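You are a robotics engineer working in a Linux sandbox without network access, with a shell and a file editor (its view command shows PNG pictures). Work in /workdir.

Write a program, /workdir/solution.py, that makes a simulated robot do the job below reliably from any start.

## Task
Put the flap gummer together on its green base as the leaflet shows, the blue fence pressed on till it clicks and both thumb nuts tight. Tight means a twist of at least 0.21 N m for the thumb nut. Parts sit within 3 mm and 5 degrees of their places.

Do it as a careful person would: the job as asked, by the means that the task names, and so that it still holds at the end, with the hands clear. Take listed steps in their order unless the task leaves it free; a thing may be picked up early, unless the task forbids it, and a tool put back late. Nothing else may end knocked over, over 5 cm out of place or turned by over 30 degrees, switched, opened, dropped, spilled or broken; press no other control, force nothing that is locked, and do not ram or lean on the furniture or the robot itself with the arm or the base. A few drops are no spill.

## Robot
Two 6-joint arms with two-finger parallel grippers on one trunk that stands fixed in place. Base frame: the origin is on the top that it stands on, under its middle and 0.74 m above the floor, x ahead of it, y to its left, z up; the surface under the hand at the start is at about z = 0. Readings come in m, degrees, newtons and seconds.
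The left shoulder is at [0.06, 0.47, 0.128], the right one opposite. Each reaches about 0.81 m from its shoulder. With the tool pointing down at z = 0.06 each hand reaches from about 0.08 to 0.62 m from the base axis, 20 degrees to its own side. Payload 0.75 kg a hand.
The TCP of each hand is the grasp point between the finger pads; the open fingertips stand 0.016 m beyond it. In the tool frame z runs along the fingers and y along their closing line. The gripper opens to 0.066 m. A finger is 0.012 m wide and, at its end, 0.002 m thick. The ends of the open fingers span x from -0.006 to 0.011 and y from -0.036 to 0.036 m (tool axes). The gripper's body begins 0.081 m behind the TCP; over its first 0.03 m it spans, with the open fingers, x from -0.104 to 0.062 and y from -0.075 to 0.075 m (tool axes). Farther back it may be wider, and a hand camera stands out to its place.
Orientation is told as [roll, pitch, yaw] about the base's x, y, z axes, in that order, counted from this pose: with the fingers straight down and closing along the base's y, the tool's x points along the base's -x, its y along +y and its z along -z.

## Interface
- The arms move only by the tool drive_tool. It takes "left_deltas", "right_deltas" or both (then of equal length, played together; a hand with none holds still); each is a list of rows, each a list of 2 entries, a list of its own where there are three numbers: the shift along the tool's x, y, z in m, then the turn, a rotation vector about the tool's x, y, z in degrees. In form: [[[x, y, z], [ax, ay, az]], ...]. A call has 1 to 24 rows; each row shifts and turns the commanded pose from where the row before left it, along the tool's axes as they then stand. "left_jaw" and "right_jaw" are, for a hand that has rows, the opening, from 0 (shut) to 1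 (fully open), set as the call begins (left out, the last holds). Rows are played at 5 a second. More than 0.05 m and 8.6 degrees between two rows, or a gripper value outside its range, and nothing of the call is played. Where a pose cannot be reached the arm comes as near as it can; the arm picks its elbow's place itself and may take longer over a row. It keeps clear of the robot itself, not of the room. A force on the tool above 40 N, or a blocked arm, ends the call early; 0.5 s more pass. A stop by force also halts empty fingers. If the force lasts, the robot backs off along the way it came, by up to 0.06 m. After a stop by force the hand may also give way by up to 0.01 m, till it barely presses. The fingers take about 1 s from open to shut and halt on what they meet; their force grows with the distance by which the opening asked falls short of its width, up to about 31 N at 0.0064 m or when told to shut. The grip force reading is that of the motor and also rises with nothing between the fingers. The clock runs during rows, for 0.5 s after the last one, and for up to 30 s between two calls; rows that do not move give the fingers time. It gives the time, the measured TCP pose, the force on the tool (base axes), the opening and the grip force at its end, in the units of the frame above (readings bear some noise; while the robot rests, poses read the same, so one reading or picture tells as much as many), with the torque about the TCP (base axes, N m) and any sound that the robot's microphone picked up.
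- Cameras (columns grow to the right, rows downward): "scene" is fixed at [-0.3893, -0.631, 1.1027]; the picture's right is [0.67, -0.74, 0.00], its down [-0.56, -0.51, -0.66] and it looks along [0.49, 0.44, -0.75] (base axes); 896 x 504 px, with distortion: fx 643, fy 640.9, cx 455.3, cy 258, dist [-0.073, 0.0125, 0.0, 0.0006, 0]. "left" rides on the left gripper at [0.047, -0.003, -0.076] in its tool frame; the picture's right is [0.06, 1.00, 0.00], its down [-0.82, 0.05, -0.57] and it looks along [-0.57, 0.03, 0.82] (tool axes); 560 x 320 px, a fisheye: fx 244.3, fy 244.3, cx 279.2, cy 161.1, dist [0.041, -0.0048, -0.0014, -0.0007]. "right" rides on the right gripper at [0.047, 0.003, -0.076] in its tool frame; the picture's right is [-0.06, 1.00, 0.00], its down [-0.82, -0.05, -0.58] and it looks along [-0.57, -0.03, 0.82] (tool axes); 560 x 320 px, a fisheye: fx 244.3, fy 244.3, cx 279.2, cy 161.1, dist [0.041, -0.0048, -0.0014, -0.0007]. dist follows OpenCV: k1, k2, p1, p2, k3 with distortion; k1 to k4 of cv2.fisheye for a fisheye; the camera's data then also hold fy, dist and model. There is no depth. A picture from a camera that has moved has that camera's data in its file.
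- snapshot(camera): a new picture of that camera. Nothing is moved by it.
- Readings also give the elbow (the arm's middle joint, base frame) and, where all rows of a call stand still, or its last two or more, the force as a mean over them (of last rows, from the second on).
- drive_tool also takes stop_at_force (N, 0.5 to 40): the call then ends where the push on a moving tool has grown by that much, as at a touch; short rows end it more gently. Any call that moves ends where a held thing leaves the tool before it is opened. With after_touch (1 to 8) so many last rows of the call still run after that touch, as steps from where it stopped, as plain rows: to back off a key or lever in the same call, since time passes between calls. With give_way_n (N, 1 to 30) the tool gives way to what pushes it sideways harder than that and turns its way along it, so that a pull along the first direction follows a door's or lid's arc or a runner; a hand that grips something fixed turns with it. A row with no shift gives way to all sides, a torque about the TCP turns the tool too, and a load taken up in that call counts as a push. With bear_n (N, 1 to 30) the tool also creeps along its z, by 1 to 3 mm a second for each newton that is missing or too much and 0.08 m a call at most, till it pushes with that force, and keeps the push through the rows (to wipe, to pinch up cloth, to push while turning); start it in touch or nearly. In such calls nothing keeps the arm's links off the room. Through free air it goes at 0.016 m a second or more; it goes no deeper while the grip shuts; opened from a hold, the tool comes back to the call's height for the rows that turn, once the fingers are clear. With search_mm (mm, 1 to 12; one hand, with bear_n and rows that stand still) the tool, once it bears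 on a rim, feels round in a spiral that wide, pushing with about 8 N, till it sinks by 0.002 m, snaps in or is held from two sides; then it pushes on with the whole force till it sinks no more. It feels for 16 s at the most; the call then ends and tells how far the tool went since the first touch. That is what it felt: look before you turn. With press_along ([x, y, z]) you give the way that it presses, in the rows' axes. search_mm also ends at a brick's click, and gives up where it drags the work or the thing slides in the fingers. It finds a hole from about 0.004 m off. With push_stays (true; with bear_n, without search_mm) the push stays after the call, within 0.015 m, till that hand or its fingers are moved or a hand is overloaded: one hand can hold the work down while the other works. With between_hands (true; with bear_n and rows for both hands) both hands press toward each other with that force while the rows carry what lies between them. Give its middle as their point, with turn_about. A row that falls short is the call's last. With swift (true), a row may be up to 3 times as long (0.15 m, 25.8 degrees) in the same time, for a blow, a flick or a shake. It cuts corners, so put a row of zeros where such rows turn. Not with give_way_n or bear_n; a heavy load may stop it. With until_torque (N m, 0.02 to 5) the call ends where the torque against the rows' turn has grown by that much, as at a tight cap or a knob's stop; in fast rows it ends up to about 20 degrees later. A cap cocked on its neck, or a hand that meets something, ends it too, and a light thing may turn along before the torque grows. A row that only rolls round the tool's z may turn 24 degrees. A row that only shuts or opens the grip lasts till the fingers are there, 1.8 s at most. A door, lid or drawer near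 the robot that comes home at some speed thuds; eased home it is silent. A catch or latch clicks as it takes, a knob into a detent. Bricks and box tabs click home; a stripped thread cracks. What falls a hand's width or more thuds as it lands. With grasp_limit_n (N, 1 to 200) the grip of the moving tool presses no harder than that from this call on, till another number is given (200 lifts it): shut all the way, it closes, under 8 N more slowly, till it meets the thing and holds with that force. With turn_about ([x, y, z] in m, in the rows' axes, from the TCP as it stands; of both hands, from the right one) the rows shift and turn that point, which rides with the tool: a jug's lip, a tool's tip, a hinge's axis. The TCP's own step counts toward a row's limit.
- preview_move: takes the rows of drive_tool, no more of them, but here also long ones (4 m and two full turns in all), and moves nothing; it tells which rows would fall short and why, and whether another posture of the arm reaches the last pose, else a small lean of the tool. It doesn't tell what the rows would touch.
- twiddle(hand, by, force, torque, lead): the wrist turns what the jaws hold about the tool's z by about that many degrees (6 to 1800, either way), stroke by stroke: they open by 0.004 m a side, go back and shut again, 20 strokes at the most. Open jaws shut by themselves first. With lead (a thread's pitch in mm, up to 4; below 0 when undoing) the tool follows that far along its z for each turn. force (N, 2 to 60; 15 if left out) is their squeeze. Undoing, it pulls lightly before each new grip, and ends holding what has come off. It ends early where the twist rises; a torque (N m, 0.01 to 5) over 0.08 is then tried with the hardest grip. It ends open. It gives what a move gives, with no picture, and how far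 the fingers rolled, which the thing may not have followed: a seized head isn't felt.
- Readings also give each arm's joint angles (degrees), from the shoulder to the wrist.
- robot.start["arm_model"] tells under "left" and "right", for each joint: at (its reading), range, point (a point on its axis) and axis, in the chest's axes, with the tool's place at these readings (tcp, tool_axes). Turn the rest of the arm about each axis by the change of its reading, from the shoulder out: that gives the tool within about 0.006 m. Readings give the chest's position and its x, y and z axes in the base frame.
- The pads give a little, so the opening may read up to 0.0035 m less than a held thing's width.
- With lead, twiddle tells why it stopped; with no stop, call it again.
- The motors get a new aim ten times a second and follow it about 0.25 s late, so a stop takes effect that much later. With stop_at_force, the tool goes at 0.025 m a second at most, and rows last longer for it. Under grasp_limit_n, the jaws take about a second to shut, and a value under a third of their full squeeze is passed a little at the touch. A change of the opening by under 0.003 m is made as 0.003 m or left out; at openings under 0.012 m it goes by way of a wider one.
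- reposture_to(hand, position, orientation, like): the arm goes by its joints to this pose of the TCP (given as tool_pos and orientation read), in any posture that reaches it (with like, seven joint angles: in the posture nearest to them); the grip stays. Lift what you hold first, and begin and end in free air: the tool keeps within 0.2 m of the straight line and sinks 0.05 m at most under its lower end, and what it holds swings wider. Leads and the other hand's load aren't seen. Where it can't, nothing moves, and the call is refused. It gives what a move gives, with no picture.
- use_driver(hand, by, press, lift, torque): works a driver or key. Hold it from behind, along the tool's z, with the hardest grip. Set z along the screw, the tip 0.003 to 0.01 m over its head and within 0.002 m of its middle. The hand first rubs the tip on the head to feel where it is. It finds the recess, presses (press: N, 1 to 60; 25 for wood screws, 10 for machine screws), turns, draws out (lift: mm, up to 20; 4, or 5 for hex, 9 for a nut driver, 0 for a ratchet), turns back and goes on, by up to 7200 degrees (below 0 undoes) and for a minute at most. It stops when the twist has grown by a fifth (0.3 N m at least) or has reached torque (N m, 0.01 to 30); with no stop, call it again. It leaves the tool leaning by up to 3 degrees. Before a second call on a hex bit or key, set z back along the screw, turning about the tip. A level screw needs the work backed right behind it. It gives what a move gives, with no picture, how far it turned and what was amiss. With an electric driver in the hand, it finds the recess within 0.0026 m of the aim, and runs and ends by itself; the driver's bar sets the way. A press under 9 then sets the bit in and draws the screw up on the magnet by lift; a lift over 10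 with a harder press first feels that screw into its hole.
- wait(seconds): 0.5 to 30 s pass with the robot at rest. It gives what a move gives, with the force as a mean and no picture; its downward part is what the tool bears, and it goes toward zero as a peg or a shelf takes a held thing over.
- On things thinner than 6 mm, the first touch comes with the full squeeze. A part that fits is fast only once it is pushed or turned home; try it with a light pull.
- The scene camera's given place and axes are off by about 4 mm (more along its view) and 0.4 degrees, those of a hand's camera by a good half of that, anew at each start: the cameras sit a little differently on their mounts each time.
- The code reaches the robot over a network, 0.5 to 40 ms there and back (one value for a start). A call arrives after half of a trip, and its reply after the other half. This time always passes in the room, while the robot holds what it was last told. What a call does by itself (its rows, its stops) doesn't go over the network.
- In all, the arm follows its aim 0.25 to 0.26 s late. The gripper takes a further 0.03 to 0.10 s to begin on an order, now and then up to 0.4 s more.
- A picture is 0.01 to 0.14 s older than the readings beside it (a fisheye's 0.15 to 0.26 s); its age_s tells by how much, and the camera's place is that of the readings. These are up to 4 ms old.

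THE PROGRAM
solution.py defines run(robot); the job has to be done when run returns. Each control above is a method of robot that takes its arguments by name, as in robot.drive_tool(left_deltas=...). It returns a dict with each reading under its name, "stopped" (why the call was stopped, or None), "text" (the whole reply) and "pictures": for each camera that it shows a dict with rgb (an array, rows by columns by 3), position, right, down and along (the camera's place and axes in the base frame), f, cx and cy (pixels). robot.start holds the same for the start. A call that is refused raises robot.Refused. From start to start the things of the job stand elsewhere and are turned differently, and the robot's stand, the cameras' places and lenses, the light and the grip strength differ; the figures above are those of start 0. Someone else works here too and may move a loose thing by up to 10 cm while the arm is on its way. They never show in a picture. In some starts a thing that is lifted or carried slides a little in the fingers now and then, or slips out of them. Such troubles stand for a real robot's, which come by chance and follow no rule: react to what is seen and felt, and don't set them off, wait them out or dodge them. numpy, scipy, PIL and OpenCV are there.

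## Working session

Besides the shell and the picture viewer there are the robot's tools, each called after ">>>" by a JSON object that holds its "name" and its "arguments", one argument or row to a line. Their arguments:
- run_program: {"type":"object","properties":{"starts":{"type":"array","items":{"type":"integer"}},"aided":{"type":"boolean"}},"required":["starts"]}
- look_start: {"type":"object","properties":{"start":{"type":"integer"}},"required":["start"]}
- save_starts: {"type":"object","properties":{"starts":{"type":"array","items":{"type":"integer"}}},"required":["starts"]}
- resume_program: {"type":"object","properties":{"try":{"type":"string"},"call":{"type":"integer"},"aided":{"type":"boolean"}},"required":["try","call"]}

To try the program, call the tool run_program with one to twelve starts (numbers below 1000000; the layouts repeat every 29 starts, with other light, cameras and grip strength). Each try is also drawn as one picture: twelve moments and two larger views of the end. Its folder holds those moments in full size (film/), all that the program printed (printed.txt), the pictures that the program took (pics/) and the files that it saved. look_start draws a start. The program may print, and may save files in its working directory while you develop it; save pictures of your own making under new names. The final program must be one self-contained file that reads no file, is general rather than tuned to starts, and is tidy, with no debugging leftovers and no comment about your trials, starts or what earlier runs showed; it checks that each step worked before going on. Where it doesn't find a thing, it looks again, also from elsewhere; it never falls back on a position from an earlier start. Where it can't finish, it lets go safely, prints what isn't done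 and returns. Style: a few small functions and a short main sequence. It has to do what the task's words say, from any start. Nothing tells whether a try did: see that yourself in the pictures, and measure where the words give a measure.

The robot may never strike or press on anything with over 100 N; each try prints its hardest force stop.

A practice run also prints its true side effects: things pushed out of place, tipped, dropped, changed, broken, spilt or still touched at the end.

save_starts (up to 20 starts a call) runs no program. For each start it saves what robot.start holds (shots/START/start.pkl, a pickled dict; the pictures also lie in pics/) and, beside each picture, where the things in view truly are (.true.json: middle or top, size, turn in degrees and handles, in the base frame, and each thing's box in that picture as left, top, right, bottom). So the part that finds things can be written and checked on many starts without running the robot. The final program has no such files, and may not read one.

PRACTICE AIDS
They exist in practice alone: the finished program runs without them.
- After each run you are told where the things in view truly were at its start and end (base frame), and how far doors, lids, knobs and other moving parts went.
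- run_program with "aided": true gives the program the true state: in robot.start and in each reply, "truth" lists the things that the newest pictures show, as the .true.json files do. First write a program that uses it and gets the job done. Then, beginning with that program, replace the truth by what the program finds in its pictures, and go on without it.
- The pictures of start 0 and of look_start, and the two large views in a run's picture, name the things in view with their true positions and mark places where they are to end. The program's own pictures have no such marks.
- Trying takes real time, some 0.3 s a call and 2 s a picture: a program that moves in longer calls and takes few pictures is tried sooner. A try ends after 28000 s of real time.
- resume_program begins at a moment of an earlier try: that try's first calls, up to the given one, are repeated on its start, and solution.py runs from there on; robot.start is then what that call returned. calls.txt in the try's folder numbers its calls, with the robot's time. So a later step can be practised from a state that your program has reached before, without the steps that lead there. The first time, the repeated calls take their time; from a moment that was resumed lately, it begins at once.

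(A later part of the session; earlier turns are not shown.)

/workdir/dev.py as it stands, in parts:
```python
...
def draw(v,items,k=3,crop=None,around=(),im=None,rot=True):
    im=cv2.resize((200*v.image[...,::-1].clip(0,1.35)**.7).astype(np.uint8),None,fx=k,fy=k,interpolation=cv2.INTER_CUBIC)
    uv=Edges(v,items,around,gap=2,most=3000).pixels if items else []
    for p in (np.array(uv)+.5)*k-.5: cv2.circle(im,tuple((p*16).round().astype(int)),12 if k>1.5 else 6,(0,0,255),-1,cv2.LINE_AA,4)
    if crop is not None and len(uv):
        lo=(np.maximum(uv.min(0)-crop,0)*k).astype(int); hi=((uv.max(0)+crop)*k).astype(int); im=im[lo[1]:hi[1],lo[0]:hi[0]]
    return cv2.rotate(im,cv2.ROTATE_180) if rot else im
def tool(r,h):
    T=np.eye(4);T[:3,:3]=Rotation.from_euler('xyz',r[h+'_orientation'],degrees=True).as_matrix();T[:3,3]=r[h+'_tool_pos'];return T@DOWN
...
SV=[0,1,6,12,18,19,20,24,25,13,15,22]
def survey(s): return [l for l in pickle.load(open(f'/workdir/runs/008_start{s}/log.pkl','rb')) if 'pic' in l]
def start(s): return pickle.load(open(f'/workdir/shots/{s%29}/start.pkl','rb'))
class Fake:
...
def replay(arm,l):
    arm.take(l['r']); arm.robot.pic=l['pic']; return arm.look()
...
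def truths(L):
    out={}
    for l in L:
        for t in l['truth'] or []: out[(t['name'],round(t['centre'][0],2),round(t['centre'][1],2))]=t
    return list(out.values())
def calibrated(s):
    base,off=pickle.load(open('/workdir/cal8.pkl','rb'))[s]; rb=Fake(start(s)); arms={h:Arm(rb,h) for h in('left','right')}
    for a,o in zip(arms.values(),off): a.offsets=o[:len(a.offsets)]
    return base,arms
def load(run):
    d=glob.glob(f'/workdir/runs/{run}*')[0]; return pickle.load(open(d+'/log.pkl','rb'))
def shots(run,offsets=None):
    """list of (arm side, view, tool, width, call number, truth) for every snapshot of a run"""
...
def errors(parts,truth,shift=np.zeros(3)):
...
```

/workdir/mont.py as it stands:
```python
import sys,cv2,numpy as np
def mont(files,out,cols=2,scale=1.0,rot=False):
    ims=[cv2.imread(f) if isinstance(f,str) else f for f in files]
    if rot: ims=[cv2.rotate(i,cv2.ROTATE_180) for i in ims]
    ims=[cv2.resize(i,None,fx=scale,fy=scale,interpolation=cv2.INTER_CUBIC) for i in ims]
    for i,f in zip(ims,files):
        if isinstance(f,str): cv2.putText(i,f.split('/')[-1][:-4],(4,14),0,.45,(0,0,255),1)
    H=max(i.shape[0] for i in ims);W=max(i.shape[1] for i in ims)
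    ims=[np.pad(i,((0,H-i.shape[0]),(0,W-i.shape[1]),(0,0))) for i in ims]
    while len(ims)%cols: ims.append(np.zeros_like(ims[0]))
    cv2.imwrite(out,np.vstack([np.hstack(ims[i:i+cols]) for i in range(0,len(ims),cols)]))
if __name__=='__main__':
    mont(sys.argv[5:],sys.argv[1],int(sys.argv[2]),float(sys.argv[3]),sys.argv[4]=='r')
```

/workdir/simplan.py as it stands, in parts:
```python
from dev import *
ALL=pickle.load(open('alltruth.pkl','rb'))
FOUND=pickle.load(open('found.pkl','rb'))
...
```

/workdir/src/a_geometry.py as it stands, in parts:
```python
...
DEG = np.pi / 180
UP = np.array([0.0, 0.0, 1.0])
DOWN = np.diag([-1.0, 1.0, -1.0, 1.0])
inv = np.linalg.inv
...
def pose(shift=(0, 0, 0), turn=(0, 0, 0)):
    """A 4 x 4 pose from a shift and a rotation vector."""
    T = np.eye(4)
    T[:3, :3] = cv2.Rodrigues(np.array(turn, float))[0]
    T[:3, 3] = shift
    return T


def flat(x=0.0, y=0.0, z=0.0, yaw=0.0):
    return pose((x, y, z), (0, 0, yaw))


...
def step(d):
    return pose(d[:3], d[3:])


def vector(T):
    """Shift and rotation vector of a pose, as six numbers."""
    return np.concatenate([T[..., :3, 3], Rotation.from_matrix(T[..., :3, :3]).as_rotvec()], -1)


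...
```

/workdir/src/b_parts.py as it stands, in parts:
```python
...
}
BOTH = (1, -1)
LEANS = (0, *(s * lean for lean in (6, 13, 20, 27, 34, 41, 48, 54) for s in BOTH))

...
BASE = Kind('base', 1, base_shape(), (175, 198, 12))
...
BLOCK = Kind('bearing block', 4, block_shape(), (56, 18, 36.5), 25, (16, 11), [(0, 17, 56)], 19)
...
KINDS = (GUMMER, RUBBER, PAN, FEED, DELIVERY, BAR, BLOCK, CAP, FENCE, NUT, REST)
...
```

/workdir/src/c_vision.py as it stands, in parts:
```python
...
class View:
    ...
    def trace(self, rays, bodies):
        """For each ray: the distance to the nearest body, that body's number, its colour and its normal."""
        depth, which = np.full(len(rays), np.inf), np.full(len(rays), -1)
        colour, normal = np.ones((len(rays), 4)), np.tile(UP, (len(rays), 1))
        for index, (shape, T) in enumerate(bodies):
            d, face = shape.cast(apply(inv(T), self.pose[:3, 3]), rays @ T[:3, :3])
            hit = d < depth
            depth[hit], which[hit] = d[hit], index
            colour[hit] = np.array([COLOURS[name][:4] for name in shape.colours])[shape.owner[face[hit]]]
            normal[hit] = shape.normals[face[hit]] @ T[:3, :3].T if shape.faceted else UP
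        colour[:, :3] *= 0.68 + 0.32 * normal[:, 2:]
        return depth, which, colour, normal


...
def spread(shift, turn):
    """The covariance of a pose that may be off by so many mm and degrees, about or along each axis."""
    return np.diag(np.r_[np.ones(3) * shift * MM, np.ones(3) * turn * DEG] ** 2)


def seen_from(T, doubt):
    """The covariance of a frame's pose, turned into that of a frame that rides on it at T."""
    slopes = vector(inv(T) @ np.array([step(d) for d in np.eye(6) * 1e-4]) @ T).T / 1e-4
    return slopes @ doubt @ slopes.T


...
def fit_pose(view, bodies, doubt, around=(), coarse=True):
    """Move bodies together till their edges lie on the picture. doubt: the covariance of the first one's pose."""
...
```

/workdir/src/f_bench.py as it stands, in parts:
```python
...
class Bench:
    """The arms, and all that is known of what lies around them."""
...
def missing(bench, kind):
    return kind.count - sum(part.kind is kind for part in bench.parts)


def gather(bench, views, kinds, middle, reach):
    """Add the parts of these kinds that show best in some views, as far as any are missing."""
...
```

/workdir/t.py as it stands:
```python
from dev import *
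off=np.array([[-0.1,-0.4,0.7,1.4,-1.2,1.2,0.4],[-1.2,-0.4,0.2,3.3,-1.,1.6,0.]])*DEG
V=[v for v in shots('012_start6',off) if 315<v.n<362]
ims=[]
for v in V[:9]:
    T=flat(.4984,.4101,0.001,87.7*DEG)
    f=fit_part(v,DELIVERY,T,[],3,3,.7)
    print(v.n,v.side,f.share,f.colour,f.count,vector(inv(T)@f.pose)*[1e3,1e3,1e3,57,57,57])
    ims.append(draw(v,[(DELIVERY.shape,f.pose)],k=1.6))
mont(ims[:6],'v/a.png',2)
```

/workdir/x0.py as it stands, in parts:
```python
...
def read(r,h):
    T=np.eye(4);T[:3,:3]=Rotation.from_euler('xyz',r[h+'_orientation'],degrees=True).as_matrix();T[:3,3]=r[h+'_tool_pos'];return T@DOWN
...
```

View /workdir/v/a.png

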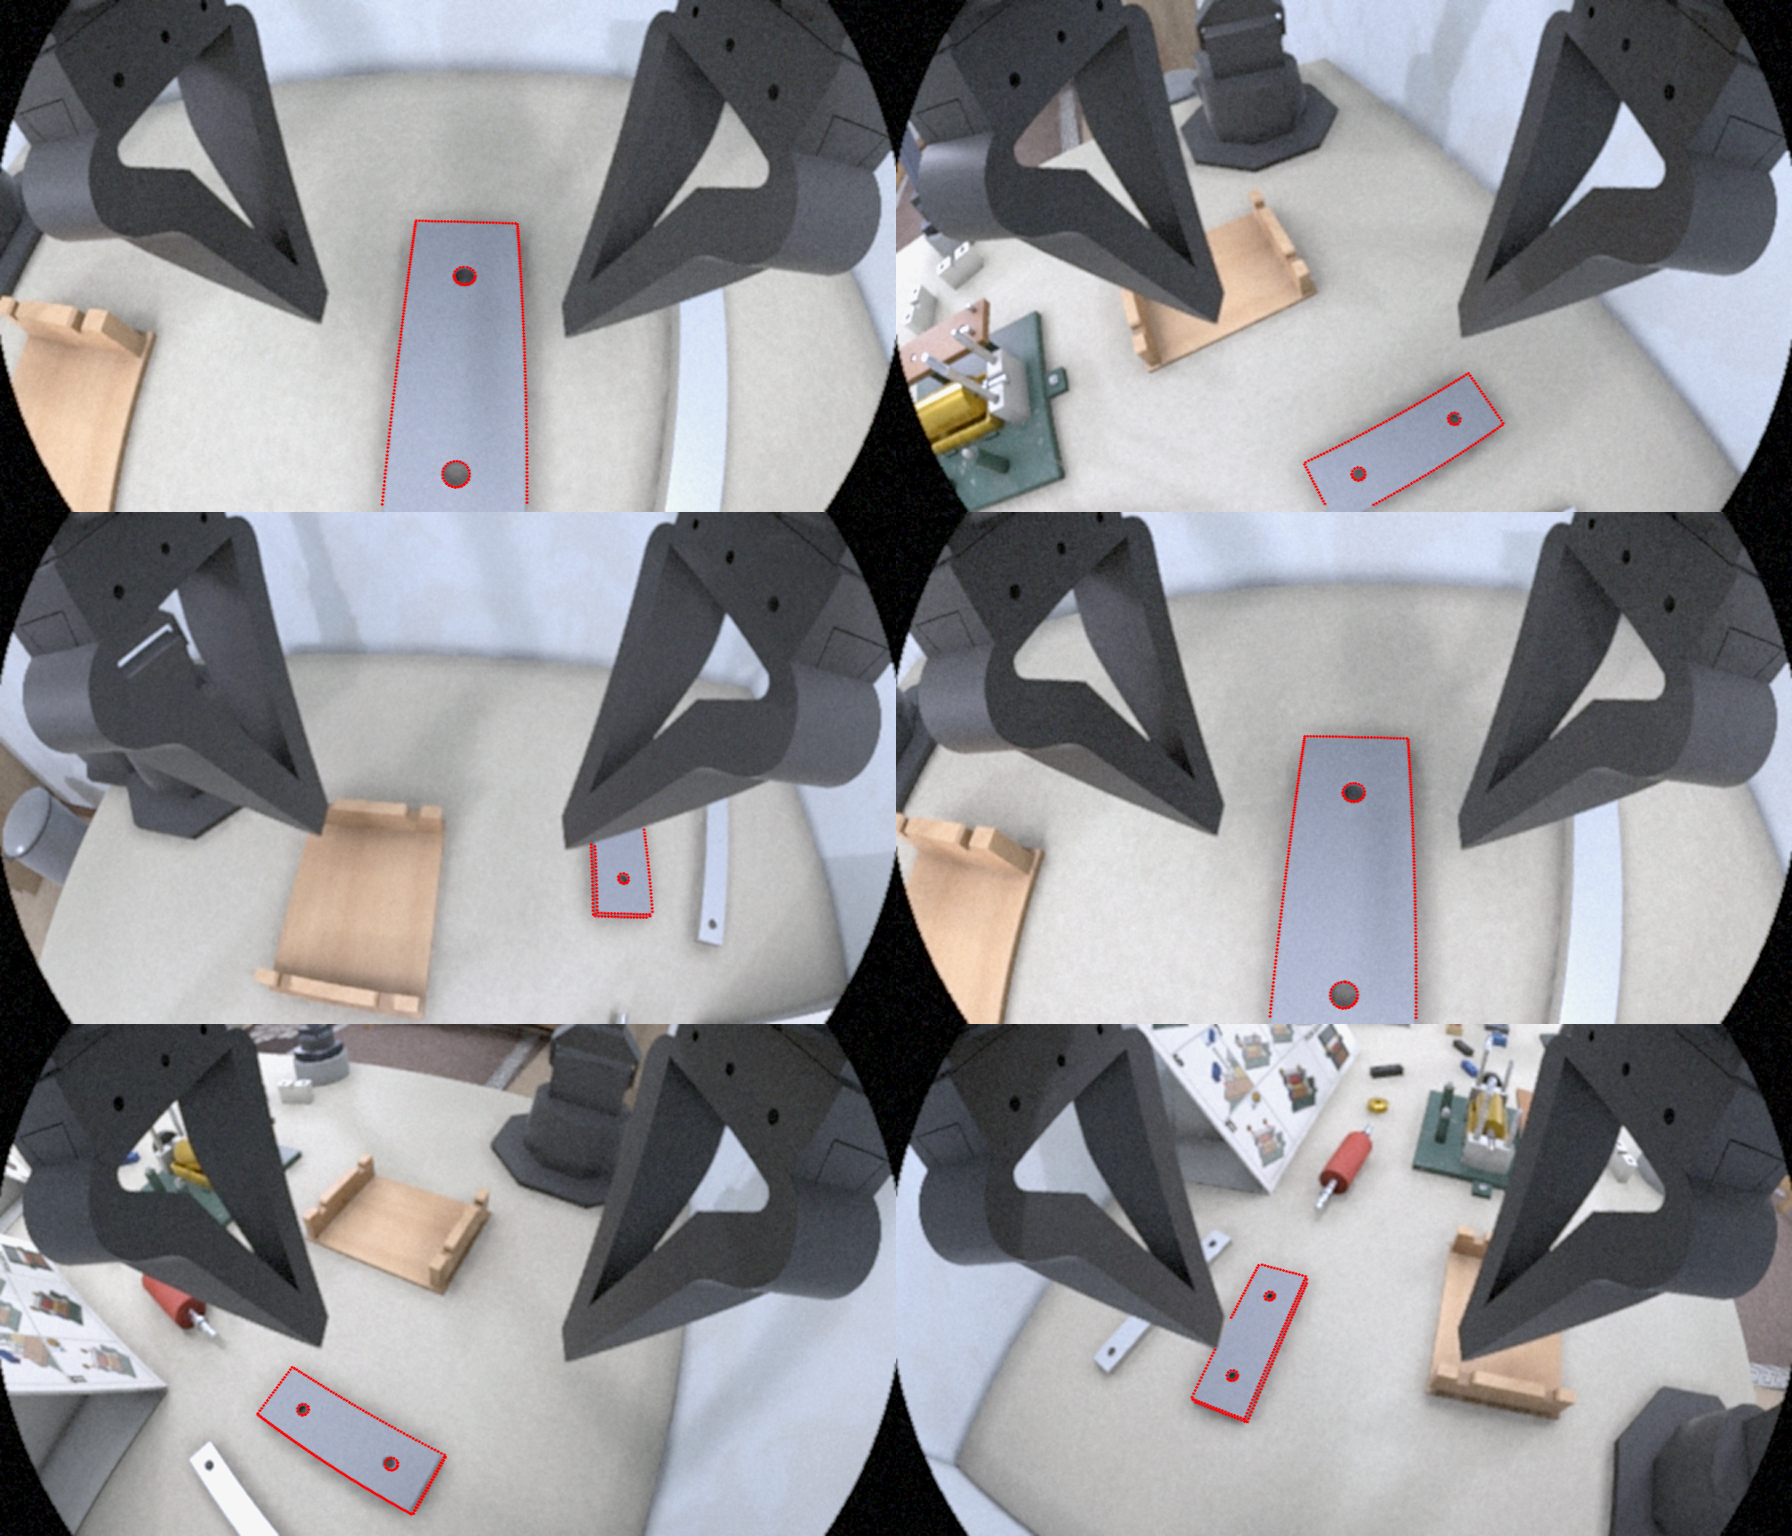

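```bash
cd /workdir && cat > reg.py <<'E'
from dev import *
ALL=pickle.load(open('alltruth.pkl','rb'))
def test(s):
    base,arms=calibrated(s); b=Bench(Fake(start(s))); b.base=base
    L=survey(s); views=[replay(arms[l['h']],l) for l in L]
    t0=time.time(); gather(b,views,KINDS,base[:3,3],.6)
    print(s,len(b.parts),'missing',[k.name for k in KINDS if missing(b,k)],errors(b.parts,truths(L)),'%.0fs'%(time.time()-t0),flush=True)
for s in (list(map(int,sys.argv[1:])) or SV): test(s)
E
(python reg.py 0 1 6 12 18 19 > o1.txt 2>&1 &) ; python reg.py 20 24 25 13 15 22 > o2.txt 2>&1; sleep 5; cat o1.txt o2.txt
python - <<'E'
import re
p='/workdir/src/c_vision.py'; s=open(p).read()
s=s.replace("colour, normal = np.ones((len(rays), 4)), np.tile(UP, (len(rays), 1))","colour, normal = np.tile(SHADED_TABLE, (len(rays), 1)), np.tile(UP, (len(rays), 1))")
open(p,'w').write(s)
p='/workdir/src/b_parts.py'; s=open(p).read()
s=s.replace("BOTH = (1, -1)\n","SHADED_TABLE = (0.82, 0.82, 0.82, 1.0)\nBOTH = (1, -1)\n")
open(p,'w').write(s)
E
python t.py
(python reg.py 0 1 6 12 18 19 > o1.txt 2>&1 &) ; python reg.py 20 24 25 13 15 22 > o2.txt 2>&1; sleep 5; cat o1.txt o2.txt
```

```text
0 14 missing ['delivery board', 'roller rest'] ['thumb nut: [-1. -3.  6.] 1'] 19s
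1 16 missing [] ['gumming roller: [10. -5.  5.] 1', 'bearing cap: [10. -7.  0.] 1'] 19s
6 16 missing [] [] 17s
12 16 missing [] ['roller rest: no truth'] 18s
18 16 missing [] ['rubber roller: [-10.  -3.  -0.] 1', 'paste pan: [-12.  -2.  -2.] 0', 'feed board: [-11.  -3.   0.] -0', 'delivery board: [-10.  -3.   1.] 0', 'tie bar: [-10.  -4.   1.] -0', 'bearing cap: [-11.  -3.  -2.] -0', 'paper fence: [-10.  -2.  -1.] 0', 'thumb nut: [-10.  -3.  -0.] 58', 'thumb nut: [-10.  -4.  -1.] 42'] 18s
19 16 missing [] [] 19s
20 16 missing [] ['gumming roller: [ 3. -1. -4.] 15', 'paste pan: [11. -6. -3.] 1', 'feed board: [ 9. -6. -1.] -0', 'delivery board: [10. -5. -0.] -1', 'tie bar: [ 9. -7. -1.] -1'] 20s
24 16 missing [] ['paste pan: [10.  2. -5.] -0', 'feed board: [10.  2. -3.] -1', 'roller rest: [10.  2. -1.] -1'] 18s
25 16 missing [] ['bearing cap: [-10.   1.   0.] -1'] 19s
13 16 missing [] [] 18s
15 16 missing [] [] 19s
22 16 missing [] ['paste pan: [-3. -2. -7.] 1'] 18s
317 left 0.9911720804272072 0.96840996 221 [ 2.403  2.047 -2.071 -0.09  -0.116  0.327]
320 left 1.0 0.97511137 141 [ 2.034  1.787 -1.628 -0.083 -0.003  0.315]
322 left 0.984898738270681 0.92709255 92 [ 0.829 -0.266 -0.587  0.103  0.05  -0.035]
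324 left 1.0 0.96557146 220 [ 1.932  1.655 -2.709 -0.059 -0.194  0.117]
328 left 0.9777992837280911 0.9507327 203 [ 1.125  2.652 -2.312 -0.048  0.176  0.072]
330 left 0.9677441533056421 0.9300768 159 [ 0.087  2.532 -1.087  0.26  -0.001  0.6  ]
332 left 0.9945943710398264 0.9659821 222 [ 2.148  2.47  -1.939 -0.154 -0.214  0.324]
335 left 1.0 0.85014975 152 [-1.522  1.545  0.197 -0.155  0.019  0.319]
337 left 1.0 0.9689577 221 [ 1.845  1.918 -2.065 -0.053 -0.155  0.338]
0 15 missing ['delivery board'] [] 17s
1 16 missing [] ['gumming roller: [13. -6.  9.] 2', 'bearing cap: [10. -7.  0.] 1'] 20s
6 16 missing [] [] 20s
12 16 missing [] ['roller rest: no truth'] 19s
18 16 missing [] ['gumming roller: [ 2. -1.  6.] 4', 'rubber roller: [-10.  -3.  -1.] 1', 'paste pan: [-11.  -3.  -2.] 0', 'feed board: [-11.  -3.   0.] -0', 'delivery board: [-10.  -3.  -0.] 0', 'tie bar: [-9. -5.  2.] -0', 'bearing block: [-9. -4.  1.] 0', 'bearing cap: [-11.  -3.  -2.] -0', 'paper fence: [-10.  -2.  -1.] -0', 'thumb nut: [-13.  -5.  -0.] -8'] 21s
19 16 missing [] [] 21s
20 16 missing [] ['gumming roller: [ 5. -1. -2.] 17', 'paste pan: [11. -6. -2.] 0', 'feed board: [ 9. -6. -1.] -0', 'delivery board: [11. -5. -1.] -1', 'tie bar: [ 9. -7. -1.] -1'] 21s
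24 16 missing [] ['feed board: [10.  2. -3.] -1'] 18s
25 16 missing [] [] 19s
13 16 missing [] ['thumb nut: [10.  1.  0.] 57'] 21s
15 16 missing [] [] 19s
22 16 missing [] [] 19s
```

```bash
cd /workdir && cat > t.py <<'E'
from dev import *
off=np.array([[-0.1,-0.4,0.7,1.4,-1.2,1.2,0.4],[-1.2,-0.4,0.2,3.3,-1.,1.6,0.]])*DEG
V={v.n:v for v in shots('012_start6',off)}
ims=[]
G=pose((5.8e-3,0,41e-3),np.array([-20.4,0,178.8])*DEG)@DOWN
for n in (112,122,155,176):
    v=V[n]
    held=step([0.001,0,0.001,0,0,0])@inv(G)
    B=fit_pose(v,[(BASE.shape,flat(.3159,.0527))],spread(4,1))
    ar=[(BASE.shape,B.pose)]
    f=fit_pose(v,[(BLOCK.shape,v.tool@held)],seen_from(held,spread([3,.3,3],[.3,2,.3])),ar)
    print(v.n,v.side,f.share,f.count,vector(inv(v.tool)@f.pose@G)*[1e3,1e3,1e3,57,57,57])
    ims.append(draw(v,[(BLOCK.shape,f.pose)],k=4,around=ar)[300:1280,620:1620])
mont(ims[:6],'v/a.png',2,.9)
E
python t.py
```

```text
112 left 0.6491460249592697 161 [ 0.739  0.226 -0.262  0.063  0.026 -0.541]
122 left 0.6694214876033058 162 [ 0.93   0.161 -0.57   0.095  0.136 -0.66 ]
155 left 0.837483617300131 135 [ 0.495  0.094  1.039  0.07  -2.86  -0.452]
176 right 0.7557251908396947 198 [-1.238 -0.062  1.103 -0.007 -0.344  0.216]
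```

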